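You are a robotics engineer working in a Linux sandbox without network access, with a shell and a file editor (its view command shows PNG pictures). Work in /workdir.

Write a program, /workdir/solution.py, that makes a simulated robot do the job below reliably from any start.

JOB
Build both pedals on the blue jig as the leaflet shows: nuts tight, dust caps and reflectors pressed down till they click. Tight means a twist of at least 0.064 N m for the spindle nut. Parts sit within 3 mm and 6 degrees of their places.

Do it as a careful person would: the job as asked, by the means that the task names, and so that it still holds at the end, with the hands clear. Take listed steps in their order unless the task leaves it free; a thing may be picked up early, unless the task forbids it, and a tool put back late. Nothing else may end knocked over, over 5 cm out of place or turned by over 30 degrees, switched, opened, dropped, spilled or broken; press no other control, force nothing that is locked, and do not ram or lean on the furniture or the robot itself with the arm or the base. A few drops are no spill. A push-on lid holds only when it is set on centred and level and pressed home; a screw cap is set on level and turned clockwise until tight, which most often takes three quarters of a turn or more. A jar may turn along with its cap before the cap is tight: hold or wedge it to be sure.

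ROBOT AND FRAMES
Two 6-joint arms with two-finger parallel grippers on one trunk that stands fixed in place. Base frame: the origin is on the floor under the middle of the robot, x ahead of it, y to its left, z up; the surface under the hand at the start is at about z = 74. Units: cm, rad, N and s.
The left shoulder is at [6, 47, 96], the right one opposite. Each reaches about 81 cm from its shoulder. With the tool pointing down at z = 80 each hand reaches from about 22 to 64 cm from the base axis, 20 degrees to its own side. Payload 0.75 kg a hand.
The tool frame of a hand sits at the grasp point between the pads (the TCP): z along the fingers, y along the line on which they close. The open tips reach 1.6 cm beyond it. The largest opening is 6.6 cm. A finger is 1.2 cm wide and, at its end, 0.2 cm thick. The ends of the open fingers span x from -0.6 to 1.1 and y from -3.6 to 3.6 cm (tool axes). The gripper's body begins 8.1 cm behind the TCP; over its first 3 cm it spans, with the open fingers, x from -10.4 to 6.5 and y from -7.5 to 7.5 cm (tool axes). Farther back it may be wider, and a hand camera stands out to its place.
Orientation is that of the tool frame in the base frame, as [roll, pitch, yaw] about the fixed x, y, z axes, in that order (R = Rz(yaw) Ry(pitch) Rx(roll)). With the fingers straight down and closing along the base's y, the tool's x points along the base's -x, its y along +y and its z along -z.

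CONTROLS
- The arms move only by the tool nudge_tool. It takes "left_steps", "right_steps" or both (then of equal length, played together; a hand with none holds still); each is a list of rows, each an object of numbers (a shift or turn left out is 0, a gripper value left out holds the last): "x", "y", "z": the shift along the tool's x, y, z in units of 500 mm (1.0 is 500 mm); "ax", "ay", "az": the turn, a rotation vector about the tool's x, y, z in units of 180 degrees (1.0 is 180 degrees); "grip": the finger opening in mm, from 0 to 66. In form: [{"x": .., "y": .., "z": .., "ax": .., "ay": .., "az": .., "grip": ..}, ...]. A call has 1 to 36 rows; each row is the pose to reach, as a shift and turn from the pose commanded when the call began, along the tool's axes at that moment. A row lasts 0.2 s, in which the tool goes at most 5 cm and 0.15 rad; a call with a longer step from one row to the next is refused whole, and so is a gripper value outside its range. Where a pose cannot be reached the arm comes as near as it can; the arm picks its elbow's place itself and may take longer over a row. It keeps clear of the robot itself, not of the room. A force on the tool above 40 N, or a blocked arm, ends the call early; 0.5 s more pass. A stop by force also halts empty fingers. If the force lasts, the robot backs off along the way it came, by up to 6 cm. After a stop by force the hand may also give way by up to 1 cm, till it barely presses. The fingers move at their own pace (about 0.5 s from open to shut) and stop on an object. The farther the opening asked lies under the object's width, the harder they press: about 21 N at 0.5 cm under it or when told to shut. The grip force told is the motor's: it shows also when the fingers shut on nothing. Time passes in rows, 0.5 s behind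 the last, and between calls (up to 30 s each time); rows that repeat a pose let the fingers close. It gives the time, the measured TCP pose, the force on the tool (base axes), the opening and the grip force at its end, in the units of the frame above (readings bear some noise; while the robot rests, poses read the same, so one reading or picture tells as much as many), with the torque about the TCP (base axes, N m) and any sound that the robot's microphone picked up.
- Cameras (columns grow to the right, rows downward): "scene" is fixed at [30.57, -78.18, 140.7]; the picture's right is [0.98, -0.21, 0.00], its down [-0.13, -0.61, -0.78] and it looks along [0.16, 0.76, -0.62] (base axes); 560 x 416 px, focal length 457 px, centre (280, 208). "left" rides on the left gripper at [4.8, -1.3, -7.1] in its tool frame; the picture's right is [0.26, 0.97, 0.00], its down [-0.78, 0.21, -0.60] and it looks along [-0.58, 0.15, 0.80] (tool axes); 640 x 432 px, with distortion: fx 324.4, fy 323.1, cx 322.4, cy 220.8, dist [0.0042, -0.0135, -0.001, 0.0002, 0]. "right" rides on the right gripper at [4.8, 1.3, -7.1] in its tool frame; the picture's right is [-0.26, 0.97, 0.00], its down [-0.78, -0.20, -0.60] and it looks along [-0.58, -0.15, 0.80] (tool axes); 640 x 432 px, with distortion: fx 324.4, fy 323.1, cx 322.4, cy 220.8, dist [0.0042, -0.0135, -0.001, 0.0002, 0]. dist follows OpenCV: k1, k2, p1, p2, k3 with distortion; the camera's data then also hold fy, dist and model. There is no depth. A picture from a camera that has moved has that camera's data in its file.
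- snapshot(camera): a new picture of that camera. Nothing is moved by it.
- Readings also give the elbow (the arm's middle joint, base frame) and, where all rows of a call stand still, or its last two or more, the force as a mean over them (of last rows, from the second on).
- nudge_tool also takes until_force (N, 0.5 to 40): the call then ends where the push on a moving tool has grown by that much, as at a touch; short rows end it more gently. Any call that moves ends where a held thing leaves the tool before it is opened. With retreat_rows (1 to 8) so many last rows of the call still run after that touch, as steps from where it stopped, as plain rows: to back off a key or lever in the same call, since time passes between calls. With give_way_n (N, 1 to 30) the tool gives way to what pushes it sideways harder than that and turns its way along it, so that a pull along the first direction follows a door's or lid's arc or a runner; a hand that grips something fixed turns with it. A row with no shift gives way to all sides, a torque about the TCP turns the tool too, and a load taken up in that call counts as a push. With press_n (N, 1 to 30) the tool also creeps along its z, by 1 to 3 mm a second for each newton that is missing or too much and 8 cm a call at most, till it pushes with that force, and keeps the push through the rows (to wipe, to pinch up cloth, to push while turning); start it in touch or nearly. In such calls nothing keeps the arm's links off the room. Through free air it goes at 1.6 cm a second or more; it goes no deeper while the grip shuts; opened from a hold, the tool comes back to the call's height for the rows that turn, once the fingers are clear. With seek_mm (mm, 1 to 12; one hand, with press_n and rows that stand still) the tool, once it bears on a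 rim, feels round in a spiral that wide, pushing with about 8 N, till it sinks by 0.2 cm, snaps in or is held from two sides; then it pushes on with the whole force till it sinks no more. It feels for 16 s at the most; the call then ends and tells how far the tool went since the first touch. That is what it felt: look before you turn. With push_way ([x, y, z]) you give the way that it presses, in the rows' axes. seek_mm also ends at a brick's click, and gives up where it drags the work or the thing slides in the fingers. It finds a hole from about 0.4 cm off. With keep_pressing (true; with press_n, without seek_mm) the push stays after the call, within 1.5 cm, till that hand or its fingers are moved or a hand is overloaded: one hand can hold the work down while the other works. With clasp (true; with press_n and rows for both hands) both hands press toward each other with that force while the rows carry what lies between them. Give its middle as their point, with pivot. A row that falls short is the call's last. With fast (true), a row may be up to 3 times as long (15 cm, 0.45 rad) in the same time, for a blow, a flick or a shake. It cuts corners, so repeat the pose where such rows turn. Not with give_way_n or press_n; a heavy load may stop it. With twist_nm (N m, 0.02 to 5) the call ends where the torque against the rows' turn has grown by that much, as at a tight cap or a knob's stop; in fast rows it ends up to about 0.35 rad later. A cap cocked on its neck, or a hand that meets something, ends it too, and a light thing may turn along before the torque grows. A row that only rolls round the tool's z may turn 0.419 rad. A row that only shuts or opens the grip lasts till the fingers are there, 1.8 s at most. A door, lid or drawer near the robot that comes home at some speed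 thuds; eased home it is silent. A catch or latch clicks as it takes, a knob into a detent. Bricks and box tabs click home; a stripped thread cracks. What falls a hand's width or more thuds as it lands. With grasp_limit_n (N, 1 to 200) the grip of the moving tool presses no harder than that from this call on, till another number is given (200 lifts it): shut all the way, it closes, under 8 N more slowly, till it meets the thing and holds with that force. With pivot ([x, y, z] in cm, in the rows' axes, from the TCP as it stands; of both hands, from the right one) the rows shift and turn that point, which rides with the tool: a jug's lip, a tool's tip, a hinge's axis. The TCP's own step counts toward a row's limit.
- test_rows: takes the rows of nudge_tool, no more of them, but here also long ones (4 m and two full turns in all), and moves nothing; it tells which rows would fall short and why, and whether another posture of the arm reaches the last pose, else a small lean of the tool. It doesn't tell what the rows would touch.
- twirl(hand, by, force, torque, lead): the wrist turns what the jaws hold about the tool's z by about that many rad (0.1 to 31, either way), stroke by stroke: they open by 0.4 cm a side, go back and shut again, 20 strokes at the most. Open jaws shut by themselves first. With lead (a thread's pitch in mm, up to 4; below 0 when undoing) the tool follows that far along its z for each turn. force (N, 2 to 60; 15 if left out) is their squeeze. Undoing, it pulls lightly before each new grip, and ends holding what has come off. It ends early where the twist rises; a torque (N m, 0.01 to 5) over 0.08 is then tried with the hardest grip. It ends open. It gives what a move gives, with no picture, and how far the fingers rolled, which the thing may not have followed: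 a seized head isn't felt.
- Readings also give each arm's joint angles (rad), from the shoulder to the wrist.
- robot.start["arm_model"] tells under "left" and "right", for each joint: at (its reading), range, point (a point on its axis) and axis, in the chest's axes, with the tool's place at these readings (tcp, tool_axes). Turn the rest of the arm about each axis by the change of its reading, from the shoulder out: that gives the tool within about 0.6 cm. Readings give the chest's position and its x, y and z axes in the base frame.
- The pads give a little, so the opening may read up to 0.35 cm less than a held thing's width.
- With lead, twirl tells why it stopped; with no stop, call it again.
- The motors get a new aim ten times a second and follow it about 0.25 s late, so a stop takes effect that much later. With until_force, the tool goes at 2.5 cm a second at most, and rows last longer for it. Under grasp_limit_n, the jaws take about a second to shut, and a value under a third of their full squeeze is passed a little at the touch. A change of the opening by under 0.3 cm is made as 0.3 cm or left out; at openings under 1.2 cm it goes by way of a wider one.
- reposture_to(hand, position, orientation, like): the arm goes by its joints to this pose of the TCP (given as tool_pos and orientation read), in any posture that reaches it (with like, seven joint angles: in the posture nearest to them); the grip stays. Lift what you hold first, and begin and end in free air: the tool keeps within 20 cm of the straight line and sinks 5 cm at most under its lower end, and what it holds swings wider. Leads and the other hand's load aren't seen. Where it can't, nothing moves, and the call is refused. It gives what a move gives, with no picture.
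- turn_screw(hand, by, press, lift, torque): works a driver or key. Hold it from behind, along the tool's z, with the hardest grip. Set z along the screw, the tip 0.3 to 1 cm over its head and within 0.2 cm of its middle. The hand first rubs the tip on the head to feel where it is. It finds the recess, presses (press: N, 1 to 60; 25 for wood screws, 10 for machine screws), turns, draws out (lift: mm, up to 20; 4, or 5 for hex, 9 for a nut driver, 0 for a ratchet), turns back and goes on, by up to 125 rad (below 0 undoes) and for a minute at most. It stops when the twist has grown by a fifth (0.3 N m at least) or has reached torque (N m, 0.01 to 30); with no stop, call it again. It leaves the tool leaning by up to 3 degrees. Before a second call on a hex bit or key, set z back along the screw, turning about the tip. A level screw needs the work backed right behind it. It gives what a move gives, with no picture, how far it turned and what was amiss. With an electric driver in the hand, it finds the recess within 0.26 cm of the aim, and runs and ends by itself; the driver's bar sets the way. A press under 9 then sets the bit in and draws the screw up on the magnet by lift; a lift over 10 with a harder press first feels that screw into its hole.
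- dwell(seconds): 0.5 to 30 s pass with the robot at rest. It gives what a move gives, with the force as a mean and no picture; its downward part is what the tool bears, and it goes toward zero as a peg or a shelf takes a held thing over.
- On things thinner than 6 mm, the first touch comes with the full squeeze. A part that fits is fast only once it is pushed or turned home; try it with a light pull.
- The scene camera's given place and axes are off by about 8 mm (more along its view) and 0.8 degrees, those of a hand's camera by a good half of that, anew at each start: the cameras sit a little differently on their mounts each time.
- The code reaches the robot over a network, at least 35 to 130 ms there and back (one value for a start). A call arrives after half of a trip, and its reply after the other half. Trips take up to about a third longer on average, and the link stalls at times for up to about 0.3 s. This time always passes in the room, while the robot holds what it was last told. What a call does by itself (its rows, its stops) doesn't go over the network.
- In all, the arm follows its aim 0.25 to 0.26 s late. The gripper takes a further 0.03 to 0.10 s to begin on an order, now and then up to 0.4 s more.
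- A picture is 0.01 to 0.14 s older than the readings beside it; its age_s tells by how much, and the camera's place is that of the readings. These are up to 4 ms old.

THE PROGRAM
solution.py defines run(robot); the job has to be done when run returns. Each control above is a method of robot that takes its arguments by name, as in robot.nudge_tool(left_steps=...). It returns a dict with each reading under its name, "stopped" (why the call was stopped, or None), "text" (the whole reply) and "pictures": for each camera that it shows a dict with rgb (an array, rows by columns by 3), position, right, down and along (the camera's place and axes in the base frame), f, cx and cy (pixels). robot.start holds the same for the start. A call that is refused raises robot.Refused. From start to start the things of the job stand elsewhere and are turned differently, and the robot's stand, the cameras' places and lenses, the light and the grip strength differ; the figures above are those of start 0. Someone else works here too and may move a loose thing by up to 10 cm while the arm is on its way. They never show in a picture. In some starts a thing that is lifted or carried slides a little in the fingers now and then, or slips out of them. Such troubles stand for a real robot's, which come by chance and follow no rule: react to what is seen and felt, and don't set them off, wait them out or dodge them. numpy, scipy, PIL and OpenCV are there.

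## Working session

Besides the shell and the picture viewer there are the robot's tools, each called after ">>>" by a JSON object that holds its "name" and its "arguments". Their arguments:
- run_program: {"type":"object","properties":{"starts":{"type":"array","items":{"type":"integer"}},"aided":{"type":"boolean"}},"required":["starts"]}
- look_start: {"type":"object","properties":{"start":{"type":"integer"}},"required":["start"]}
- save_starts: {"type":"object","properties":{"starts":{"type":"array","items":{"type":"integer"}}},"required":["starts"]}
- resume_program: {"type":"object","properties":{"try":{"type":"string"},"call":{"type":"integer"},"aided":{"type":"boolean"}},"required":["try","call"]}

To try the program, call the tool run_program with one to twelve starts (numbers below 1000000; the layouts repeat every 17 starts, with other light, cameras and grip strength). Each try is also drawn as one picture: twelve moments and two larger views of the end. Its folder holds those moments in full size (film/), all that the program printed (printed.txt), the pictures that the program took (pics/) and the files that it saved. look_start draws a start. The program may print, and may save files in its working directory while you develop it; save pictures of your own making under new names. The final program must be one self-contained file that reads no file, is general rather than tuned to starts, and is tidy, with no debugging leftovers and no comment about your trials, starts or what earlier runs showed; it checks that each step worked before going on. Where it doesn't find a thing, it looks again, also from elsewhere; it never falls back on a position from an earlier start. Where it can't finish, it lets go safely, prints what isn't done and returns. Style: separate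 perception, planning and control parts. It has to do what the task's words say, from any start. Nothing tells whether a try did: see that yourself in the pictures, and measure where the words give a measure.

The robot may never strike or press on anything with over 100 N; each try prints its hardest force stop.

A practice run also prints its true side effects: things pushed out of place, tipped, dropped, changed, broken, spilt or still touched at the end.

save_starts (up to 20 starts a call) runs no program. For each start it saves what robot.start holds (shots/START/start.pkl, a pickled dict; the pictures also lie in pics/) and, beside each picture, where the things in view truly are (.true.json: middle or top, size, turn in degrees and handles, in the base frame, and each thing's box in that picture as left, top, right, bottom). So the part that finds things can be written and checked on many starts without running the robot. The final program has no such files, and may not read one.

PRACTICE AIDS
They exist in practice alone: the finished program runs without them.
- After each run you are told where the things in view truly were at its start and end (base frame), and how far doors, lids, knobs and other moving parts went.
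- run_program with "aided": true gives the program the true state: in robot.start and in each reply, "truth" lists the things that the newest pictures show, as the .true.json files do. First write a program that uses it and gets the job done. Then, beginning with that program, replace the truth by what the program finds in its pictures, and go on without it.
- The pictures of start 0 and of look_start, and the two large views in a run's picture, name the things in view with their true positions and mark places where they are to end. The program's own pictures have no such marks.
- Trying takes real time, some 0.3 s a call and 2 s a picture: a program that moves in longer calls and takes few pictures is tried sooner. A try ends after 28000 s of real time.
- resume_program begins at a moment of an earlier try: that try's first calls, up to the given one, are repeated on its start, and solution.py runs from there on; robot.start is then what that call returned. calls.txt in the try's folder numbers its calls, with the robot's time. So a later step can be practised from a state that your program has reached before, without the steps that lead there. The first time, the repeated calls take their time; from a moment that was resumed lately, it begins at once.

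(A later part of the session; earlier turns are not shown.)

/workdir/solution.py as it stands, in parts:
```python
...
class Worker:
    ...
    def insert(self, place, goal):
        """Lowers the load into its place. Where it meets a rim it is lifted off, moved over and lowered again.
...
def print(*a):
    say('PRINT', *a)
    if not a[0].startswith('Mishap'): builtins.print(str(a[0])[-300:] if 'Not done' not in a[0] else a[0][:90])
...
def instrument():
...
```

```bash
cd /workdir; ls; cat tmp/max.py; cat dev/stop_on.py; wc -l src/*; cat mk.sh; cat dev/rec.py
```

```text
__pycache__
dev
log.txt
mk.sh
pics
runs
shots
solution.py
src
start0
tmp
MAX_MISHAPS = 24
def prepare(job):
    seen = []
    inner = Mishap.__init__
    def m(s, *a):
        inner(s, *a); seen.append(a)
    Mishap.__init__ = m
    def stop(*a):
        if len(seen) >= globals().get('MAX_MISHAPS', 8): raise Halt
    hook(Job, 'build', before=stop)
    88 src/p0_head.py
   118 src/p1_shape.py
   122 src/p2_things.py
   120 src/p3_filter.py
   274 src/p4_view.py
   140 src/p5_hand.py
   427 src/p6_scene.py
   474 src/p7_plan.py
   114 src/p8_arm.py
   449 src/p9_skills.py
   330 src/pa_job.py
  2656 total
#!/bin/bash
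cd /workdir; cat src/p*.py dev/rec.py "$@" > solution.py; python -c "import ast;ast.parse(open('solution.py').read())"


# ---- development only ----
import pickle, time, sys, types, os, traceback
np.set_printoptions(suppress=True, precision=2, linewidth=200)
LOG = open('log.txt', 'a', buffering=1)
import builtins
def say(*a): builtins.print('#%d' % REC.count, *a, file=LOG)
def print(*a):
    say('PRINT', *a)
    if not a[0].startswith('Mishap'): builtins.print(str(a[0])[-300:] if 'Not done' not in a[0] else a[0][:90])
class Recorder:
    def __init__(s, robot, first=0): s.r, s.start, s.Refused, s.count, s.clock, s.calls = robot, robot.start, robot.Refused, first, 0, open('calls.pkl', 'wb')
    def __getattr__(s, name):
        if name.startswith('__'): raise AttributeError(name)
        def call(**kw):
            out = getattr(s.r, name)(**kw); s.count += 1; s.clock = out.get('clock', s.clock); s.last = out
            slim = dict(out, pictures={k: {a: b for a, b in p.items() if a != 'rgb'} for k, p in out.get('pictures', {}).items()}); slim.pop('text', None)
            pickle.dump((s.count, name, kw, slim), s.calls); s.calls.flush()
            if out.get('stopped'): say('STOP', out['stopped'])
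            for k in out:
                if 'hear' in k or 'reach' in k: say(k, out[k])
            return out
        return call
class _P(pickle.Pickler):
    def persistent_id(s, o):
        if isinstance(o, Recorder): return 'robot'
        if isinstance(o, type) and globals().get(o.__name__) is o and o.__name__ not in ('ConvexHull', 'Rotation'): return 'class ' + o.__name__
        for k, v in SHAPES.items():
            if o is v: return 'shape ' + k
def checkpoint(job):
    os.makedirs('ck', exist_ok=True)
    with open('ck/%d.pkl' % REC.count, 'wb') as f: _P(f).dump(job)
def restore(path, robot):
    class U(pickle.Unpickler):
        def persistent_load(s, k): return robot if k == 'robot' else globals()[k[6:]] if k.startswith('class') else SHAPES[k[6:]]
    job = U(open(path, 'rb')).load()
    for p in job.places: p.fit = FITS[p.kind]
    return job
def draw(view):
    os.makedirs('v', exist_ok=True); zero = view.belief.zero()
    cv2.imwrite('v/%d.jpg' % view.number, view.rgb[..., ::-1], [cv2.IMWRITE_JPEG_QUALITY, 96])
    pts = [view._motion(o, zero)[0] for o in view.outlines([t for t in view.things if t.name != 'tray' or 1], zero, 4.0)]
    np.save('v/%d.npy' % view.number, np.vstack(pts).astype(np.float32) if pts else np.zeros((0, 2)))
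def safely(f, *a, **k):
    try: f(*a, **k)
    except (Halt, Mishap): raise
    except Exception as e: say('HOOK ERROR', repr(e)[:150])
def hook(cls, name, before=None, after=None):
    inner = cls.__dict__[name]; static = isinstance(inner, staticmethod); inner = getattr(cls, name)
    def f(*a, **k):
        if before: safely(before, *a, **k)
        r = inner(*a, **k)
        if after: safely(after, r, *a, **k)
        return r
    setattr(cls, name, staticmethod(f) if static else f)
def att(T): return 'az %.0f lean %.0f at %s' % (math.atan2(T[1, 2], T[0, 2]) / DEG, math.atan2(-T[2, 0], -T[2, 2]) / DEG, T[:3, 3].round(1))
def where(p): return '%s %s %s tilt %.0f yaw %.0f' % (p.name, getattr(p, 'state', 'FIXED'), apply(p.pose, p.shape.middle).round(1), angle_between(p.axis, EZ) / DEG, math.atan2(p.pose[1, 0], p.pose[0, 0]) / DEG)
def instrument():
    def numbered(r, scene, hand): r.number = REC.count; r.notes = []
    hook(Scene, 'view', after=numbered)
    hook(View, 'fit', after=lambda r, v, things, *a: hasattr(v, 'notes') and v.count and v.notes.append('%s %.2f/%d' % (things[0].name[:5], r, v.count)))
    hook(View, 'track', after=lambda r, v, t, *a: say('  track %s %.2f/%d' % (t.name, r, v.count), (t.local[:3, 3], turn_vector(t.local[:3, :3]) / DEG) if t.parent and t.state == 'held' else where(t)) or (getattr(t, 'state', 0) != 'held' and draw(v)))
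    hook(Worker, 'look', after=lambda v, w, *a, **k: (say('  look', w.hand.name, *v.notes), draw(v)))
    hook(Scene, 'spot', after=lambda r, s, p, views, *a: (say('spot', r, where(p), [(v.number, v.notes[-1]) for v in views[-3:] if v.notes]), [draw(v.recall(s.things)) for v in views]))
    hook(Scene, 'find_flats', before=lambda p, views: say('flats', [int(2 * np.argmin(v.recall().shading_errors(p, np.arange(-90, 90, 2) * DEG)) - 90) for v in views]))
    hook(HandView, 'washer_offset', after=lambda r, *a: say('washer', r[:2]))
    hook(Scene, 'confirms', after=lambda r, v, p: say('confirms', r, p.name, v.notes[-1:], 'presence %.2f' % v.presence(p)))
    hook(Planner, 'pressing', after=lambda r, *a: say('  pressing %.1f' % r[0], r[1].name, att(pose(axes=r[2]))))
    hook(Hunt, 'leads', after=lambda r, h, *a: say('leads', [apply(T, h.shape.middle).round(1) for T in r]))
    hook(Job, 'leg', after=lambda l, s, place, detour=None: l.hand is None or say('plan %.1f' % l.cost, l.hand.name, 'final' if l.final else 'REST', 'pt', l.grasp.point, 'skew %.0f way %s' % (np.linalg.norm(l.grasp.skew) / DEG, l.grasp.ways[0]), att(place.part.pose @ l.grasp.tool), '->', att(l.target @ l.grasp.tool)))
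    hook(Worker, '_feel', after=lambda r, w, place, *a: say(' feel', r[0][:2] * 10, 'h %.2f up %.2f' % r[1:], 'F', w.hand.force))
    hook(Worker, '_sink', after=lambda r, w, place, *a: say(' sunk to %.2f' % w._offset(place)[1], 'F', w.hand.force))
    hook(Worker, 'settle', after=lambda r, w, T, pt, *a, **k: say('  settled', (apply(w.hand.tool.pose, pt) - apply(T, pt)) * 10, 'F', w.hand.force))
    hook(Arm, 'grip', after=lambda r, a, o, *x, **k: say('  grip', o, 'gap', a.hand.gap, 'N', a.hand.squeeze, 'Fz', a.hand.force[2], 'tz', a.hand.torque[2]))
    hook(Arm, 'push', after=lambda r, a, T, pt, way, fs: say(' push', max(fs), r, (apply(a.hand.tool.pose, pt) - apply(T, pt)) * 10, 'F', a.hand.force, 'gap', a.hand.gap))
    hook(Worker, '_twist', after=lambda r, w, idle: say('  twist %.3f' % r, 'gap', w.hand.gap, 'Fz', w.hand.force[2], 'z %.2f' % w.hand.latest[2, 3]))
    hook(Worker, '_stroke', after=lambda r, w, t, step, idle: say(' stroke', 'tight' if r else 'free' if w.hand.gap > 1.05 else 'lost', 'from %.0f' % (step / DEG), 'n', len(idle)))
    hook(Job, 'bring_forward', before=lambda j, place: say('== FORWARD', place))
    for n in ('inspect', 'pick', 'insert', 'set_down', 'press', 'sweep', 'screw', 'centre_washer'): hook(Worker, n, before=lambda w, *a, n=n: say(n.upper(), w.hand.name))
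    hook(Worker, 'sweep', after=lambda r, w, body, by, *a: say('swept by %.0f' % (by / DEG), where(body)))
    hook(Job, 'find', before=lambda j, p, *a: say('FIND', where(p)))
    hook(Job, 'build', before=lambda j, place: (say('== BUILD', place, 't=%.0f cpu=%.0f' % (REC.clock, time.process_time())), checkpoint(j)))
    hook(Job, 'explore', after=lambda r, j: (say('jig', j.scene.jig.position, 'leaflet', j.scene.leaflet.position), checkpoint(j)))
    def mishap(s, *a): Exception.__init__(s, *a); say('MISHAP', *a)
    Mishap.__init__ = mishap
class Halt(Exception): pass
def jump(job, call):
    """the checkpoint is older than the moment resumed: take up the arms as they are"""
    REC.count = call
    for w in job.workers.values():
        w.hand.read(REC.start); w.arm._take_up_command(); w.parked = False
def run(robot):
    global REC
    REC = Recorder(robot); instrument(); path = globals().get('RESUME')
    if path: REC.count = int(os.path.basename(path)[:-4])
    job = restore(path, REC) if path else Job(REC)
    if 'prepare' in globals(): prepare(job)
    try: job.work()
    except Halt: pass
    except Exception: say(traceback.format_exc()); print(traceback.format_exc()[-600:])
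    say('END t=%.0f cpu=%.0f' % (REC.clock, time.process_time())); checkpoint(job); job.finish()
```

```bash
cd /workdir; echo 'MAX_MISHAPS = 60' > tmp/max.py; ./mk.sh tmp/max.py dev/stop_on.py; mkdir -p tmp/chk; cd tmp/chk; OMP_NUM_THREADS=1 python - <<'EOF'
import sys
sys.path.insert(0,'/workdir')
import solution as s
s.instrument()
print('ok')
EOF
cd /workdir; cp -r src tmp/src_050; cat dev/dry.py | head -60; cat dev/base.py
```

```text
ok
"""dry.py N...: the whole job on a kinematic stand-in, vision stubbed out, from the survey checkpoints"""
import sys, os, pickle, glob, time
N = int(sys.argv[1]); os.makedirs(f'/workdir/tmp/dry{N}', exist_ok=True); os.chdir(f'/workdir/tmp/dry{N}')
if os.path.exists('log.txt'): os.remove('log.txt')
exec(compile(''.join(open(f).read() for f in sorted(glob.glob('/workdir/src/p*.py'))) + open('/workdir/dev/rec.py').read(), 'all.py', 'exec'))
class Fake:
    class Refused(Exception): pass
    def __init__(s, n):
        s.start = pickle.load(open(f'/workdir/shots/{n}/start.pkl', 'rb')); s.state = dict(s.start); s.cmd = {}; s.t = 0; s.width = 0; s.click = False; s.force = 0
    def nudge_tool(s, **k):
        h = 'left' if 'left_steps' in k else 'right'; r = k[h + '_steps'][-1]; s.t += .7 + .2 * len(k[h + '_steps'])
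        T = s.cmd[h] = s.cmd[h] @ pose(50 * np.array([r[a] for a in 'xyz']), turn(math.pi * np.array([r['a' + a] for a in 'xyz'])))
        s.state.update({h + '_tool_pos': T[:3, 3], h + '_orientation': Rotation.from_matrix(T[:3, :3]).as_euler('xyz'), 'stopped': None, 'clock': s.t, h + '_ft_force': [0, 0, s.force]})
        if 'grip' in r: s.state[h + '_finger_gap'] = max(r['grip'] / 10, s.width)
        return dict(s.state, **({'heard': 'snap'} if s.click else {}))
fake = Fake(N); REC = Recorder(fake)
ck = sorted(glob.glob(f'/workdir/runs/03[56]_start{N}/ck/*.pkl'))[0]; job = restore(ck, REC)
for h in job.scene.hands: h.links.parent = getattr(h.links, 'base', None) or h.links.parent
for w in job.workers.values(): w.arm.command = fake.cmd[w.hand.name] = w.hand.latest; fake.state[w.hand.name + '_finger_gap'] = w.hand.gap
Arm._band = lambda s, q, h: np.zeros(6)
class Dummy:
    count = 100
    def fit(s, *a): return 1
    def track(s, *a): return 1
Worker.look = lambda s, skip=None, spun=None: Dummy()
Worker._caught = lambda *a: True
hook(Job, 'bring_forward', before=lambda j, place: say('== BUILD', str(place) + '(early)', 't=0'))
Scene.check_loose = lambda *a: None
Scene.confirms = staticmethod(lambda *a: True)
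Place.clicked = False
Dummy.presence = lambda *a: 1
def spot(s, part, *a): part.state = 'free'; return True
Scene.spot = spot
draw = lambda v: None
def setw(w): fake.width = w
hook(Worker, 'pick', before=lambda w, part, g: setw(g.width))
hook(Worker, '_let_go', before=lambda w: setw(0))
hook(Worker, 'press', before=lambda *a: (setw(0), setattr(fake, 'force', 5)), after=lambda *a: setattr(fake, 'force', 0))
def push(a, *x): a.clicks += 1; return True
Arm.push = push
def tighten(w, nut, pedal, axes):
    w.travel(backed(pad_pose(apply(pedal.sway.pose, 12.5 * EZ), axes, .3), 4), 2.3); w.move(pad_pose(apply(pedal.sway.pose, 12.5 * EZ), axes, .3)); say('tighten', w.hand.name, att(w.hand.tool.pose))
Worker.screw = lambda w, nut, pedal, axes, idle, n: tighten(w, nut, pedal, axes) or True
Dummy.washer_offset = lambda *a: np.zeros(3)
Place.wrench = None
job.sights = 1
for p in job.scene.parts: p.failures = []; p.tray = p.home = None
job.scene.jig.shape = jig_shape()
def inserted(r, w, place, goal): pass
hook(Job, 'leg', after=lambda l, s, place, detour=None: l.hand is None or say('plan %.1f' % l.cost, l.hand.name, 'final' if l.final else 'REST', 'pt', l.grasp.point, 'skew %.0f way %s' % (np.linalg.norm(l.grasp.skew) / DEG, l.grasp.ways[0]), att(place.part.pose @ l.grasp.tool), '->', att(l.target @ l.grasp.tool)))
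hook(Planner, 'fingertips', after=lambda r, *a, **k: say('tips %.1f' % r[0], r[1].name, att(pose(axes=r[2]))))
hook(Worker, 'sweep', after=lambda r, w, body, by, *a: say('swept by %.0f' % (by / DEG), w.hand.name, where(body)))
hook(Job, 'build', before=lambda j, place: say('== BUILD', place, 't=%.0f cpu=%.0f' % (REC.clock, time.process_time())))
def mishap(s, *a): Exception.__init__(s, *a); say('MISHAP', *a)
Mishap.__init__ = mishap
def watch(a, path, *x, **k):
    w = job.workers[a.hand]
    if len(path) > 5 and k.get('free', True):
        rooms = np.array([job.planner.room(a.hand, a.hand.tool_at(q), a.hand.gap, w.load) for q in path])
        if rooms[:, 0].min() < .5: say('  TIGHT', rooms.min(0))
import sys, os, pickle, glob, time
os.makedirs('/workdir/tmp/base', exist_ok=True); os.chdir('/workdir/tmp/base')
exec(compile(''.join(open(f).read() for f in sorted(glob.glob('/workdir/src/p*.py'))) + open('/workdir/dev/rec.py').read(), 'all.py', 'exec'))
from builtins import print
class _R:
    class Refused(Exception): pass
    start = None
REC = Recorder(_R())
def at(run, start, call):
    ks = sorted(int(os.path.basename(f)[:-4]) for f in glob.glob(f'/workdir/runs/{run}_start{start}/ck/*.pkl'))
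    return restore(f'/workdir/runs/{run}_start{start}/ck/{max(k for k in ks if k <= call)}.pkl', REC)
```

```bash
cd /workdir; cat src/p9_skills.py
```

```text
# ======================================================================================
# Control: what one hand does with the parts
# ======================================================================================

THIN = ('seal', 'washer', 'reflector')
GUIDED = 0.5
ON_SHOULDER = 1.05
PROBES = 2 * (0, 0, 0, 0.15, -0.15, 0, 0.3, -0.3, 0)
STROKE = 48 * DEG
NUT_SQUEEZE = 20
NUT_GAPS = (1.05, 1.37)
TIGHT = 0.08


class Worker:
    """The skills of one arm. Each checks its own result and raises a Mishap where that is wrong."""

    TOUCH, JAMMED, BLOCKED = 3.5, 5.5, 14.0
    SLIPS = (spread([0.015, 0.005, 0.015], [0.15, 0.5, 0.15]), spread([0.15, 0.02, 0.15], [1, 5, 1]),
             spread([0.5, 0.03, 0.5], [2, 14, 2]))
    SHIFTS = (spread([0.02, 0.02, 0], [0, 0, 0.3]), spread([0.3, 0.3, 0.03], [1, 1, 5]))

    def __init__(self, robot, scene, planner, hand):
        self.scene, self.planner, self.hand, self.arm = scene, planner, hand, Arm(robot, hand)
        self.load, self.load_gap, self.parked = None, 0.0, False

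    # ----- moving and looking

    def _check(self, done):
        if self.load and self.hand.gap < 0.4 * self.load_gap:
            part, self.load = self.load, None
            part.lose()
            raise Mishap(f'the {part.name} has left the fingers')
        if not done:
            raise Mishap(f'the {self.hand.name} arm was stopped')

    def move(self, target, step=2.5, **options):
        self._check(self.arm.move(target, step, **options))

    def travel(self, target, grip=None):
        self.parked = False
        path = self.planner.route(self.hand, target, max(self.hand.gap, grip or 0), self.load)
        self._check(self.arm.follow(path, grip=grip))

    def settle(self, target, point, across=0.08, height=0.08, tries=6):
        """Trims until a point of the tool is where it is at a target pose; a blocked tool eases off instead.
        Gives how far over its aim the point has stayed."""
        for left in range(tries, -1, -1):
            error = apply(target, point) - apply(self.hand.tool.pose, point)
            if np.linalg.norm(self.hand.force) > self.BLOCKED:
                self.move(self.hand.tool.pose, free=False)
                break
            if not left or np.hypot(*error[:2]) < across and abs(error[2]) < height:
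                break
            self._check(self.arm.edge(point, 0.7 * error[:2], -0.7 * error[2] * (abs(error[2]) > height)))
        return -error[2]

    def back_off(self, way):
        """Draws the empty fingers back along themselves."""
        target = backed(self.hand.tool.pose, way)
        if self.hand.reaches(target):
            self.arm.move(target, 1.2)

    def park(self):
        if not self.parked:
            spot = np.array([31, 53 * self.hand.side, 103])
            options = [pose(spot, tool_axes(0.25 * self.hand.side, 0.25) @ rz(roll * DEG)) for roll in range(0, 360, 20)]
            self.travel(min(filter(self.hand.reaches, options),
                            key=lambda tool: abs(self.hand.joints_for(tool)[5] - 0.8 * self.hand.joints[5])))
            self.parked = True

    def look(self, skip=None, spun=None):
        """Takes a picture, and fits to it the load, a body that may have spun, and the fixed things."""
        view = self.scene.view(self.hand)
        if self.load:
            grip = pose(apply(self.load.pose, self.load.grasp.point), self.hand.tool.pose[:3, :3])
            view.track(self.load, self.SLIPS, grip)
            if self.load.name == 'reflector':
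                self._square(np.cross(EZ, self.load.grasp.tool[:3, 1]), 0.1 * DEG)
        if spun:
            self.scene.follow_spin(view, spun)
        self.scene.anchor(view, [skip, spun])
        return view

    # ----- taking and putting down

    def inspect(self, part, grasp):
        """Goes near a part and finds out exactly how it stands."""
        self.travel(self.planner.grasp_pose(part.pose, grasp, 1), grasp.opening)
        view = self.look(part)
        self.scene.check_loose(view, part)
        if part.parent:
            self._sight(part, view)
        elif not self.scene.spot(part, [view], part.centre, 18):
            raise Mishap(f'the {part.name} is no longer there')

    def _sight(self, part, view):
        """Fits a part that is about to be taken; it is gone if neither its edges nor its colours show."""
        support = view.track(part, self.SHIFTS, pose(part.centre), 0.4)
        if support < 0.4 and view.count > 12 and (support < 0.15 or view.presence(part) < 0.85):
            part.lose()
            raise Mishap(f'the {part.name} is no longer there')

    def pick(self, part, grasp):
        def target(share=0.0):
            return self.planner.grasp_pose(part.pose, grasp, share)

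        pad, planned, before = apply(inverse(grasp.tool), grasp.point), target(), target(0.6)
        self.travel(before, grasp.opening)
        try:
            self._sight(part, self.look(part))
            self.move(target(0.3), 1.2)
            self._sight(part, self.look(part))
            self.move(raised(target(0.04), 0.25), 0.8)
            self.settle(raised(target(), 0.25), pad, 0.12, 0.2, 3)
            self._sight(part, self.look(part))
            if self.settle(raised(target(), -0.15 * (part.parent is None and part.name in THIN)), pad) > 0.6:
                raise Mishap(f'something keeps the fingers from the {part.name}')
            self.arm.grip(0, 2, grasp_limit_n=GRIP_LIMITS.get(part.name, 200))
            if not max(0.12, grasp.width - 0.36) < self.hand.gap < grasp.width + 0.3:
                self.arm.grip(grasp.opening)
                part.loosen(self.SHIFTS[1], pose(part.centre))
                raise Mishap(f'the fingers missed the {part.name}')
            self._lift(part, grasp)
        except Mishap:
            part.failures.append(planned)
            self.arm.move(before, 1.2)
            raise

    def _lift(self, part, grasp):
        """Lifts a gripped part clear. If it jams in its holder and takes the tray along, both are put back."""
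        tray, gripped = part.parent, self.hand.tool.pose
        self._take_up(part, grasp)
        self.move(raised(gripped, LIFT), 0.6)
        if tray and self.hand.force[2] < -self.JAMMED and self.scene.view(self.hand).match([tray])[0] < 0.3:
            self.move(gripped, 0.4, free=False)
            self._let_go().reset(tray, part.home, self.SHIFTS[0])
            part.state = 'free'
            tray.loosen(SHOVES[0])
            raise Mishap(f'the {part.name} jams in its holder')
        self.look()

    def _take_up(self, part, grasp):
        """From now on the part rides with the tool, centred and squared by the pads."""
        tool, tray = self.hand.tool, part.parent
        part.attach(tool)
        part.local = part.local @ pose(grasp.point, turn(grasp.skew)) @ pose(-grasp.point)
        part.loosen(spread([0.05, 0.15, 0.05], 1.5 + np.linalg.norm(grasp.skew) / DEG / 4), pose(apply(part.pose, grasp.point), tool.pose[:3, :3]))
        local, rows = part.seen_from(tool)
        self.scene.belief.observe((rows[:3] - skew(local[:3, :3] @ grasp.point) @ rows[3:])[1], -apply(local, grasp.point)[1], 0.02)
        part.state, part.holder, part.grasp = 'held', self.hand, grasp
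        self.load, self.load_gap = part, self.hand.gap
        self._square(EZ, DEG)
        if tray:
            tray.loosen(spread([0.08, 0.08, 0], [0, 0, 0.3]))

    def _square(self, way, doubt):
        """Takes in that a direction of the load lies along the pads."""
        local, rows = self.load.seen_from(self.hand.tool)
        way = local[:3, :3] @ way
        self.scene.belief.observe(-(skew(way) @ rows[3:])[1], -way[1], doubt)

    def _let_go(self):
        part, self.load = self.load, None
        self.arm.grip(max(part.grasp.width + 1.0, 1.6))
        part.holder = None
        return part

    def set_down(self, goal):
        """Puts the load on the table."""
        def target(height):
            tool = goal @ inverse(self.load.local)
            return raised(tool, height + max(0, TABLE - apply(tool, PAD)[:, 2].min()))

        self.travel(target(LIFT))
        self.look()
        self.move(target(0.5), 0.6)
        self.settle(target(0.4), self.load.local[:3, 3], 0.3, 0.15, 3)
        for height in (0.0, -0.25, -0.5):
            self.move(target(height), 0.3, free=False)
            if self.hand.force[2] > self.TOUCH:
                break
        self.move(target(0), 0.3, free=False)
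        part = self._let_go()
        part.reset(None, goal, self.SHIFTS[1])
        part.state = 'free'
        self.back_off(STAND_OFF)
        if not self.scene.spot(part, [self.look(part)], part.centre, 18):
            raise Mishap(f'the {part.name} did not stay where it was put')

    # ----- fitting

    def _offset(self, place):
        """How far the load lies beside the way into its place, and the height of its foot there. What counts is
        the point that meets the rim or, once the place guides the load, the point that the fingers hold."""
        local = inverse(place.base.pose) @ self.load.pose
        depth = place.fit.entry - local[2, 3]
        along = self.load.grasp.point[2] if depth > GUIDED else max(depth, 0)
        beside = (apply(local, along * EZ) - place.local(0)[:3, 3]) * [1, 1, 0]
        return place.base.pose[:3, :3] @ beside, local[2, 3]

    def _feel(self, place, rise=0.0):
        """The offset as a picture shows it while the load may be moving the pedal, and how far that is lifted."""
        place.pedal.rock(0 if place.kind == 'spindle' else 1.2, rise)
        self.look(spun=place.pedal.body)
        found = *self._offset(place), place.pedal.sway.local[2, 3]
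        place.pedal.rock(0)
        return found

    def _caught(self, place, target):
        """Whether the nut has caught its thread: lifted a little, it then takes the spindle along."""
        for aim in (0.35, 0.55, 0.75):
            self.move(target(place.fit.entry + aim), 0.6, free=False)
            if self._offset(place)[1] > place.fit.entry + 0.25:
                break
        _, height, rise = self._feel(place, 0.3)
        return rise > max(0.2, height - place.fit.entry + 0.25)

    def _sink(self, place, target, aim):
        """Lowers the load until it is deep enough to let go, or bears on something."""
        fit, stride = place.fit, 0.9
        while aim > fit.release - 0.8:
            aim = max(aim - stride, fit.release) if aim > fit.release else aim - 0.25
            self.move(target(aim), 0.3 if stride < 1 else 0.4, free=False, rest=0)
            height = self._offset(place)[1]
            if height < fit.release + 0.15 or (self.hand.force[2] > self.TOUCH and height - aim > 0.25) or height - aim > 1:
                return
            stride = 0.3 if height - aim > 0.25 or height > fit.entry - 0.3 else 1.2

    def find_flats(self, goal):
        """Looks at the shoulder of the held spindle in several lights, while it hangs upright over its goal."""
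        views = []
        for angle in (-25 * DEG, 25 * DEG, 0):
            tool = raised(goal @ pose(axes=rz(angle)) @ inverse(self.load.local), 4.5)
            if not angle or self.hand.reaches(tool) and self.planner.room(self.hand, tool, self.hand.gap)[0] > 1.5:
                self.travel(tool)
                views.append(self.look())
        with self.scene.recalling():
            self.scene.find_flats(self.load, views)

    def _twists(self, place, start, span):
        """Turns about the socket, in small steps from a start to either side, for which there is room and reach."""
        pivot, tool, steps = place.pose(0), self.hand.tool.pose, []
        for way in (1, -1):
            for angle in way * np.arange(3, span + 1, 3) * DEG:
                turned = pivot @ pose(axes=rz(angle)) @ inverse(pivot) @ tool
                if not self.hand.reaches(turned) or self.planner.room(self.hand, turned, self.hand.gap)[0] < 0.8:
                    break
                steps.append(start + angle)
            steps += steps[-2::-1] if way > 0 else []
        return steps + [start]

    def insert(self, place, goal):
        """Lowers the load into its place. Where it meets a rim it is lifted off, moved over and lowered again.
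        The tool keeps the load upright until that is guided; from then on the load may pivot in the pads.
        A spindle that bears on its shoulder is twisted until it sinks. A reflector is also tried a little
        nearer and farther than it seems right, as the picture tells that least well."""
        def target(height):
            upright, held = place.pose(height, yaw + twist), self.load.grasp.point
            axes = (upright @ inverse(self.load.local if hold is None else hold))[:3, :3]
            return pose(apply(upright, held) + lead + aside - axes @ apply(self.load.local, held), axes)

        fit, yaw, clicks = place.fit, place.yaw_of(goal), self.arm.clicks
        hold, lead, aside, twist = None, np.zeros(3), np.zeros(3), 0.0
        self.travel(target(fit.entry + 1.6))
        self.look(spun=place.pedal.body)
        height = fit.entry
        self.move(target(height + 0.9), 0.6)
        self.look()
        for hop, probe in enumerate(PROBES):
            aside = probe * place.end * (hold is None) * unit(self.hand.tool.pose[:3, 2] * [1, 1, 0])
            self.move(target(height + 0.4), 0.6, free=False, rest=0)
            if hop == 0:
                lead -= 0.7 * self._feel(place)[0]
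            before = self.load.local if hold is None else hold
            self._sink(place, target, height + 0.4)
            beside, height, _ = self._feel(place)
            deep = height < fit.deep + 0.025 * hop * (place.kind in SNAPS)
            inside = place.kind in SNAPS and self.arm.clicks > clicks or deep and np.linalg.norm(beside) < fit.snug * (1 + hop / 8)
            if self._caught(place, target) if place.kind == 'nut' and not (inside and hop > 8) else inside:
                break
            lead = np.clip(lead - 0.5 * (beside - aside), -0.6, 0.6)
            hold = before if height < fit.entry - GUIDED else None
            if place.kind == 'spindle' and height < ON_SHOULDER:
                for twist in self._twists(place, twist, 33 if hop % 4 == 3 else 9):
                    self.move(target(height - 0.6), 0.6, free=False, rest=0)
                    if self._offset(place)[1] < height - 0.3:
                        height -= 0.6
                        break
        else:
            self.move(target(fit.entry + 1.6), 0.6, free=False)
            raise Mishap(f'the {place.kind} does not go in')
        hold = before
        self.move(target(height), 0.3, free=False)
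        self._leave(place, yaw, clicks)

    def _leave(self, place, yaw, clicks):
        """Lets go of the load and sees that it has come to rest in its place."""
        part = self._let_go()
        place.clicked = place.kind in SNAPS and self.arm.clicks > clicks
        place.take(yaw)
        place.pedal.seat.loosen(spread([0.02, 0.02, 0], [0.1, 0.1, 0]))
        for way in (3.5, 3.0):
            self.back_off(way)
            if self.scene.confirms(self.look(part, place.pedal.body), part):
                return
        part.lose()
        raise Mishap(f'the {part.name} is not in its place')

    # ----- working on what is built

    def press(self, part, pedal, axes):
        """Presses a part's top with shut fingertips, ever harder, and tells whether it clicked.
        The push aims at the socket, so that it doesn't rock the spindle, and begins only in firm touch."""
        def target(height):
            return pad_pose(part.top + height * EZ, axes, 0.02)

        def on_top():
            beside = apply(self.hand.tool.pose, tip) - apply(target(0), tip)
            return beside[2] > -0.35 and np.hypot(*beside[:2]) < 0.6

        tip, clicks = pad_point(axes, 0.02), self.arm.clicks
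        self.travel(target(2))
        self.arm.grip(0, grasp_limit_n=200)
        self.look(spun=pedal.body)
        self.move(target(0.6), 0.6)
        self.look(spun=pedal.body)
        self.settle(target(0.35), tip, 0.08, 0.15, 4)
        for depth in np.arange(0.1, 0.5, 0.05):
            self.settle(target(-depth), tip, tries=1)
            if self.hand.force[2] > self.TOUCH + 1 and apply(self.hand.tool.pose, tip)[2] < apply(target(0.25), tip)[2]:
                break
        touch, way = self.hand.tool.pose, unit(pedal.seat.position - apply(target(0), tip))
        for force in range(16, SNAPS[part.name].force + 1, 8):
            if self.arm.clicks > clicks or not (
                    on_top() and self.arm.push(touch, tip, way, [*np.linspace(5, force, 1 + force // 5), force, force, force / 2, 4])):
                break
        slid = self.arm.clicks == clicks and not on_top()
        self.move(target(2), 0.8)
        if slid:
            part.failures.append(target(0))
            raise Mishap(f'the fingertips slid off the {part.name}')
        return self.arm.clicks > clicks

    def sweep(self, body, by, end, axes):
        """Pushes the body round on its spindle by an angle."""
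        def target(angle):
            return push_pose(body.pose, angle, np.sign(by), end, axes)

        start = -RUN_UP * np.sign(by)
        self.travel(raised(target(start), 3))
        self.arm.grip(0, grasp_limit_n=200)
        before = body.local
        self.look(spun=body)
        by -= turn_vector(body.local[:3, :3] @ before[:3, :3].T)[2]
        self.move(target(start), 0.8)
        self.settle(target(start), FINGER_TIP * EZ, 0.3, 0.15, 3)
        angles = np.linspace(start, by, 2 + int(abs(by - start) / (4 * DEG)))
        last = target(by + start / 3)
        self._check(self.arm.follow([self.hand.joints_for(target(angle)) for angle in angles[1:]], free=False))
        body.local = body.local @ pose(axes=rz(by))
        self.move(raised(last, 3), 0.8)
        self.look(spun=body)

    def centre_washer(self, pedal, axes):
        """Pinches a washer to the middle. The fingertips have to pass just over the barrel's rim,
        so they go higher after meeting the barrel, and lower after missing it."""
        def target(height):
            return pad_pose(apply(pedal.sway.pose, height * EZ), axes, 0.08)

        height = NUT_HOME - 0.1
        self.travel(backed(target(height), 4), 3.2)
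        self.look(spun=pedal.body)
        self.move(backed(target(height), 1.5), 1.2)
        self.look(spun=pedal.body)
        self.move(target(height), 0.8)
        for _ in range(8):
            self.settle(target(height), pad_point(axes, 0.08), 0.15, 0.05, 4)
            self.arm.grip(0, 3, grasp_limit_n=NUT_SQUEEZE)
            height += 0.06 if self.hand.gap > 2 * WASHER_RADIUS + 0.1 else -0.06
            self.arm.grip(3.2)
        self.back_off(4)

    def _twist(self, idle):
        """How much harder than in idle strokes the fingers twist; a high reading is repeated, as one alone is noisy."""
        if len(idle) < 5:
            return 0.0
        readings = [self.hand.torque[2] - np.median(idle)]
        while len(readings) < 5 and np.mean(readings) > TIGHT / 2:
            self.arm.wait()
            readings.append(self.hand.torque[2] - np.median(idle))
        return np.mean(readings)

    def _stroke(self, target, step, idle):
        """Grips the nut and turns it on in steps, small ones once it resists; tells whether it got tight."""
        done, turned = self.arm.grip(0, grasp_limit_n=NUT_SQUEEZE), 0.0
        while self.hand.gap > NUT_GAPS[0]:
            self._check(done)
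            twist = self._twist(idle)
            resists = twist > TIGHT / 2
            if twist < TIGHT and turned >= STROKE + 12 * DEG * resists:
                idle += [] if resists else [self.hand.torque[2]]
                break
            ahead = turned + 6 * DEG if resists else min(turned + step, STROKE)
            angles = np.linspace(turned, ahead, 2 + int((ahead - turned) / (8.1 * DEG)))[1:]
            done = self.arm.follow([self.hand.joints_for(raised(target(angle), -0.15)) for angle in angles], free=False, rest=0)
            if twist >= TIGHT and turned > 0:
                return True
            turned = ahead
        return False

    def screw(self, nut, pedal, axes, idle, strokes):
        """Runs the nut down by some strokes and tells whether it got tight; idle gathers the twist of free strokes.
        Fingers that have slid off the nut draw back before they open, and then grip lower.
        They grip higher while their gap is that of the washer under it."""
        def target(turned):
            middle = max(nut.local[2, 3] + 0.3, NUT_HOME + 0.5) + lift
            return pad_pose(apply(pedal.sway.pose, middle * EZ), rz(-turned) @ axes, 0.4)

        lift, wide, missed = 0.0, 0, 0
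        for stroke in range(strokes):
            if stroke == 0 or missed:
                self.travel(backed(target(0), 4), 2.3)
                self.look(spun=pedal.body)
                self.move(backed(target(0), 1.5), 1.2)
            if stroke % 4 == 0 or missed:
                nut.loosen(spread([0, 0, 0.03 + 0.1 * missed], [0, 0, 15]))
                view = self.look(spun=pedal.body)
                if missed > 2 and not self.scene.confirms(view, nut):
                    nut.lose()
                    raise Mishap('the nut has come off')
            self.move(target(0), 2.9)
            self.settle(target(0), pad_point(axes, 0.4), 0.15, 0.1, 4)
            near = nut.local[2, 3] < NUT_HOME + 0.14
            try:
                tight, gap = self._stroke(target, STROKE / 4 if near else STROKE, idle), self.hand.gap
            finally:
                if self.hand.gap < NUT_GAPS[0]:
                    self.back_off(3)
                self.arm.grip(2.3)
            if tight:
                return True
            wide, missed = (wide + 1) * (gap > NUT_GAPS[1]), (missed + 1) * (gap < NUT_GAPS[0])
            lift = np.clip(lift + 0.05 * (wide > 3) - 0.08 * (missed > 0), -0.3, 0.2)
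            if not missed:
                closing = (inverse(pedal.sway.pose) @ self.hand.tool.pose)[:2, 1]
                nut.local = pose(max(nut.local[2, 3] - NUT_PITCH / 6, NUT_HOME) * EZ, rz(math.atan2(*closing[::-1])))
        return False
```

```bash
cd /workdir; cat src/pa_job.py
```

```text
# ======================================================================================
# The job
# ======================================================================================

class Job:
    """Takes the leaflet's steps in their order, each on both pedals."""

    STEPS = ('spindle', 'seal', 'inner bearing', 'body', 'outer bearing', 'washer', 'nut', 'cap', 'reflector')
    LOOKOUTS = ((42, 45), (41, 24), (40, 4), (61, 4), (62, 25), (62, 46))
    IN_LINE = math.pi / 2

    def __init__(self, robot):
        self.robot, self.scene = robot, Scene(robot)
        self.planner = Planner(self.scene)
        self.workers = {hand: Worker(robot, self.scene, self.planner, hand) for hand in self.scene.hands}
        self.places, self.crooked, self.sights = [], [], 0

    def use(self, hand):
        """The worker of a hand, with the other hand out of its way."""
        for worker in self.workers.values():
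            if worker.hand is not hand:
                worker.park()
        return self.workers[hand]

    def attempt(self, action, *arguments):
        """Tries an action until it works, a few times at most; tells whether it did."""
        for _ in range(6):
            try:
                action(*arguments)
                return True
            except (Mishap, self.robot.Refused) as mishap:
                print(f'Mishap: {mishap}.')
        return False

    # ----- finding things

    def view_of(self, point, distance, sight=-EZ, hands=None, spun=None):
        hand, tool = self.planner.vantage(point, distance, sight, hands)
        worker = self.use(hand)
        worker.travel(tool, None if worker.load else 6.6)
        return worker.look(spun=spun) if self.scene.fixed else self.scene.view(hand)

    def next_sight(self):
        """A line of sight: straight down at first, and then slanting in ever new directions."""
        self.sights += 1
        return -EZ + 0.55 * (self.sights > 1) * rz(2.2 * self.sights) @ EX

    def views_around(self, point, distance, hands=None):
        views = []
        for _ in range(3):
            with contextlib.suppress(Mishap):
                views.append(self.view_of(point, distance, self.next_sight(), hands))
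        return views

    def survey(self):
        """Views of the whole table."""
        sight, views = self.next_sight(), []
        for hand, (x, y) in itertools.product(self.scene.hands, self.LOOKOUTS):
            with contextlib.suppress(Mishap):
                views.append(self.view_of(np.array([x, y * hand.side, TABLE]), 32, sight, [hand]))
        return views

    def explore(self):
        """Finds everything, and gives each pedal the parts on its own side."""
        scene = self.scene
        scene.fixed = []
        views = self.survey()
        with scene.recalling():
            if not scene.lay_out(views):
                raise Mishap('the jig and the trays were not found')
            for part in scene.parts:
                if part.state == 'lost':
                    scene.spot(part, views)
        for part in scene.parts:
            if part.state == 'lost':
                with contextlib.suppress(Mishap):
                    self.find(part)
        for kind in self.STEPS:
            parts = sorted((part for part in scene.parts if part.name == kind), key=lambda part: -part.position[1])
            wanted = itertools.product(scene.pedals.values(), (1, -1) if kind == 'reflector' else (0,))
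            self.places += [Place(pedal, kind, part, end) for (pedal, end), part in zip(wanted, parts)]

    def find(self, part):
        """Looks for a lost part around where it was last, and then all over the table."""
        last = np.array([*part.centre[:2], TABLE + 2])
        if not (on_table(last) and self.follow_up(part, self.views_around(last, 30), last, 30)
                or self.follow_up(part, self.survey(), last, np.inf)):
            part.reset(None, pose(last), spread(0, 0))
            raise Mishap(f'the {part.name} was not found')

    def follow_up(self, part, views, last, within):
        """Looks closely at whatever may be a part in some views, and at its holder; tells whether it was found."""
        with self.scene.recalling():
            leads = Hunt(self.scene, part, views).leads(last, within) if views else []
        if part.tray and np.linalg.norm(((home := part.tray.pose @ part.home)[:3, 3] - last)[:2]) < min(within, 2.5):
            leads.append(home)
        for lead in leads:
            part.reset(None, lead, spread(0, 0))
            part.state = 'free'
            close = self.views_around(part.centre, 14 + 1.5 * part.shape.radius)
            with self.scene.recalling():
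                if self.scene.spot(part, close, part.centre, part.shape.radius + 3):
                    return True
        return False

    def sits(self, place):
        """Looks from two sides whether a part that was lost over its place has got into it.
        A spindle has to show in both views, and is still free if it stands on its shoulder."""
        part, last, seat, spindle = place.part, place.part.pose, place.pose(place.fit.seat), place.kind == 'spindle'
        if np.linalg.norm((part.centre - seat[:3, 3])[:2]) > 3:
            return False
        views = []
        for across in (-0.7, 0.7):
            sight = np.array([1.8 if place.fit.lean > 0 else 0.4, across, -1]) - 1.8 * place.outward
            with contextlib.suppress(Mishap):
                views.append(self.view_of(apply(seat, part.shape.middle), 11 + part.shape.radius, sight, spun=place.pedal.body))
        place.take(place.yaw_of(last))
        if place.wrench:
            part.local = place.local(np.clip((inverse(place.base.pose) @ last)[2, 3], NUT_HOME, place.fit.seat), place.yaw_of(last))
        part.loosen(spread([0, 0, 0.6 * spindle], 0))
        with self.scene.recalling():
            shows = sum(self.scene.confirms(view.recall(self.scene.things), part) for view in views)
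        if shows <= spindle:
            part.reset(None, last, spread(0, 0))
            part.lose()
        elif spindle and part.local[2, 3] > place.fit.deep:
            part.attach(None)
            part.state = 'free'
        return part.state != 'lost'

    # ----- the steps

    def build(self, place):
        """Brings a part to its place and does what makes it stay there."""
        part, pedal = place.part, place.pedal
        for _ in range(8):
            if part.state != 'built':
                self.bring(place)
        if part.state != 'built':
            raise Mishap(f'the {part.name} does not get to its place')
        if place.kind == 'body':
            pedal.body = part
            self.turn(pedal, self.IN_LINE, math.pi, 10 * DEG)
        elif place.kind == 'nut':
            self.tighten(place)
        elif place.kind in SNAPS and not place.clicked:
            self.press(place)
        place.done = True

    def leg(self, place, detour=None):
        """The next leg of a part's way. If there is none, a held part is set down,
        and a loose one is sought anew, since it may have been seen wrongly."""
        leg = self.planner.plan(place, detour)
        if leg.hand is None:
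            if place.part.parent is None:
                place.part.lose()
            self.empty_hands()
            raise Mishap(f'no grasp takes the {place.kind} to its place')
        return leg

    def bring(self, place, detour=None):
        """Takes a part one leg nearer to its place."""
        part = place.part
        from_holder = part.state == 'free' and part.parent is not None
        if part.state != 'held':
            for lost in self.scene.parts:
                if lost.state == 'lost' and lost is not part and lost.position.any():
                    with contextlib.suppress(Mishap):
                        self.find(lost)
            if part.state == 'lost':
                if self.sits(place):
                    return
                self.find(part)
            if place.end:
                self.make_way([place.pedal], 2 * math.pi, lambda: self.planner.plan(place, False).cost, 2)
            else:
                self.make_way(self.scene.pedals.values(), math.pi, lambda: self.planner.plan(place).cost, 30)
            leg = self.leg(place, detour)
            self.use(leg.hand).inspect(part, leg.grasp)
            leg = self.leg(place, detour)
            self.use(leg.hand).pick(part, leg.grasp)
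        leg = self.leg(place, detour)
        if leg.final and place.kind == 'spindle' and not from_holder:
            self.use(leg.hand).find_flats(leg.target)
            leg = self.leg(place, detour)
        if leg.final:
            self.use(leg.hand).insert(place, leg.target)
        else:
            self.use(leg.hand).set_down(leg.target)

    def bring_forward(self, place):
        """Moves a loose part to a handier spot, if by its turn the pedals would bar the way to it."""
        earlier = [one for one in self.places[:self.places.index(place)] if not one.done]
        with self.scene.imagining([(one.part, one.base, one.local(one.fit.seat, self.IN_LINE)) for one in earlier]):
            later = self.planner.plan(place).cost
        if later > self.planner.REGRASP and later > self.planner.plan(place, True).cost + 2:
            self.bring(place, True)

    def make_way(self, pedals, span, weigh, bearable):
        """Turns the body of one of some pedals within a span, if that eases a step whose cost is more than bearable."""
        def cost():
            try:
                return weigh()
            except Mishap:
                return np.inf

        best = (cost(), None, 0)
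        for by, pedal in itertools.product(sorted(np.arange(span / 2, -span / 2, -15 * DEG), key=abs)[1:], pedals):
            if pedal.body and best[0] > bearable + abs(by):
                with self.scene.imagining([(pedal.body, pedal.sway, pedal.body.local @ pose(axes=rz(by)))]):
                    best = min(best, (cost() + 1.5 + abs(by), pedal, by), key=lambda option: option[0])
        _, pedal, by = best
        if pedal:
            self.turn(pedal, pedal.yaw + by, 2 * math.pi, 7 * DEG)

    def turn(self, pedal, yaw, period, tolerance):
        """Pushes a body round until it has a yaw; each push goes farther by what the last one that way fell short."""
        short = {1: 0.0, -1: 0.0}
        for _ in range(10):
            before = pedal.yaw
            by = wrap(yaw - before, period)
            if abs(by) < tolerance:
                return
            way = int(np.sign(by))
            by = by / math.ceil(abs(by) / (65 * DEG)) + way * short[way]
            hand, end, axes = self.planner.sweep(pedal.body, by)
            self.use(hand).sweep(pedal.body, by, end, axes)
            short[way] = np.clip(way * wrap(before + by - pedal.yaw), -4 * DEG, 10 * DEG)
        raise Mishap('the body does not turn as it should')

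    def screw(self, place, strokes):
        """Screws a nut on and tells whether it is tight. The tool is always held the same way, so that the twists compare."""
        place.wrench = place.wrench or (*self.planner.fingertips(
            place.part, apply(place.pedal.sway.pose, (NUT_HOME + 0.6) * EZ), 0.3, 2.3, (0, -STROKE / 2, -STROKE))[1:], [])
        hand, axes, idle = place.wrench
        try:
            return self.use(hand).screw(place.part, place.pedal, axes, idle, strokes)
        finally:
            self.workers[hand].back_off(4)

    def centre_washer(self, pedal, nut):
        """Sees that the washer has not been knocked aside while the nut was set on."""
        def washer_offset():
            view = self.view_of(pedal.body.centre, 20, spun=pedal.body)
            return view.washer_offset(apply(pedal.sway.pose, NUT_HOME * EZ), nut)

        if np.linalg.norm(offset := washer_offset()) > 0.16:
            along = math.atan2(offset[1], offset[0]) + math.pi / 2
            _, hand, axes = self.planner.fingertips(nut, apply(pedal.sway.pose, NUT_HOME * EZ), 0.02, 3.2,
                                                    costs=lambda azimuth: (wrap(azimuth - along, math.pi) / 0.2) ** 2)
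            self.use(hand).centre_washer(pedal, axes)
            if np.linalg.norm(washer_offset()) > 0.16:
                raise Mishap('the washer is off centre')

    def tighten(self, place):
        """Screws a nut on by a turn, centres the washer while that is still loose, and screws the nut tight."""
        if not place.wrench:
            self.screw(place, 6)
        self.attempt(self.centre_washer, place.pedal, place.part)
        if not self.screw(place, 70):
            raise Mishap('the nut does not get tight')
        with contextlib.suppress(Mishap):
            self.view_of(place.pedal.body.centre, 20, hands=[place.wrench[0]], spun=place.pedal.body)

    def press(self, place):
        """Presses a cap or a reflector home. One that stays silent may be home already, or not there at all."""
        part, pedal = place.part, place.pedal
        if place.end:
            self.make_way([pedal], 2 * math.pi, lambda: self.planner.pressing(place)[0], 4)
        _, hand, axes = self.planner.pressing(place)
        try:
            place.clicked = any(self.use(hand).press(part, pedal, axes) for _ in range(2))
        except Mishap:
            self.is_home(place)
            raise
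        place.clicked = place.clicked or self.is_home(place)
        if not place.clicked:
            raise Mishap(f'the {part.name} does not click')
        place.take(place.yaw_of(part.pose))

    def is_home(self, place):
        """Looks from the side whether a part is as deep as it goes; one that doesn't show there is lost."""
        part = place.part
        part.loosen(spread([0, 0, 0.25], 0))
        view = self.view_of(part.top - EZ, 13, 1.8 * EX - EZ - 1.3 * place.outward, spun=place.pedal.body)
        if not self.scene.confirms(view, part):
            part.lose()
        return part.state == 'built' and part.local[2, 3] < SNAPS[place.kind].home + 0.12

    def straighten(self, pedal):
        """Sees that a body is in line with the jig."""
        self.view_of(pedal.body.centre, 20, spun=pedal.body)
        self.turn(pedal, self.IN_LINE, math.pi, 2.5 * DEG)

    def work(self):
        for worker in self.workers.values():
            self.attempt(worker.park)
        if not self.places and not self.attempt(self.explore):
            return
        for place in self.places:
            if place.kind in ('body', 'cap') and place.part.state == 'free' and not self.places[0].done:
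                self.attempt(self.bring_forward, place)
                self.attempt(self.empty_hands)
        for k, place in enumerate(self.places):
            if not place.done and all(one.done or one.end for one in self.places[:k] if one.pedal is place.pedal):
                self.attempt(self.build, place)
                self.attempt(self.empty_hands)
        self.crooked = [pedal for pedal in self.scene.pedals.values() if pedal.body and not self.attempt(self.straighten, pedal)]

    def empty_hands(self):
        for worker in self.workers.values():
            if worker.load:
                worker.set_down(self.planner.parking(worker.load))

    def finish(self):
        """Lets go, takes the hands clear and tells what is not done."""
        self.attempt(self.empty_hands)
        for worker in self.workers.values():
            self.attempt(worker.park)
        undone = [str(place) for place in self.places if not place.done] if self.places else ['the whole job']
        undone += ['bringing a body in line with the jig'] * len(self.crooked)
        print('Not done: ' + ', '.join(undone) + '.' if undone else 'Both pedals are built.')


def run(robot):
    job = Job(robot)
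    try:
        job.work()
    finally:
        job.finish()
```

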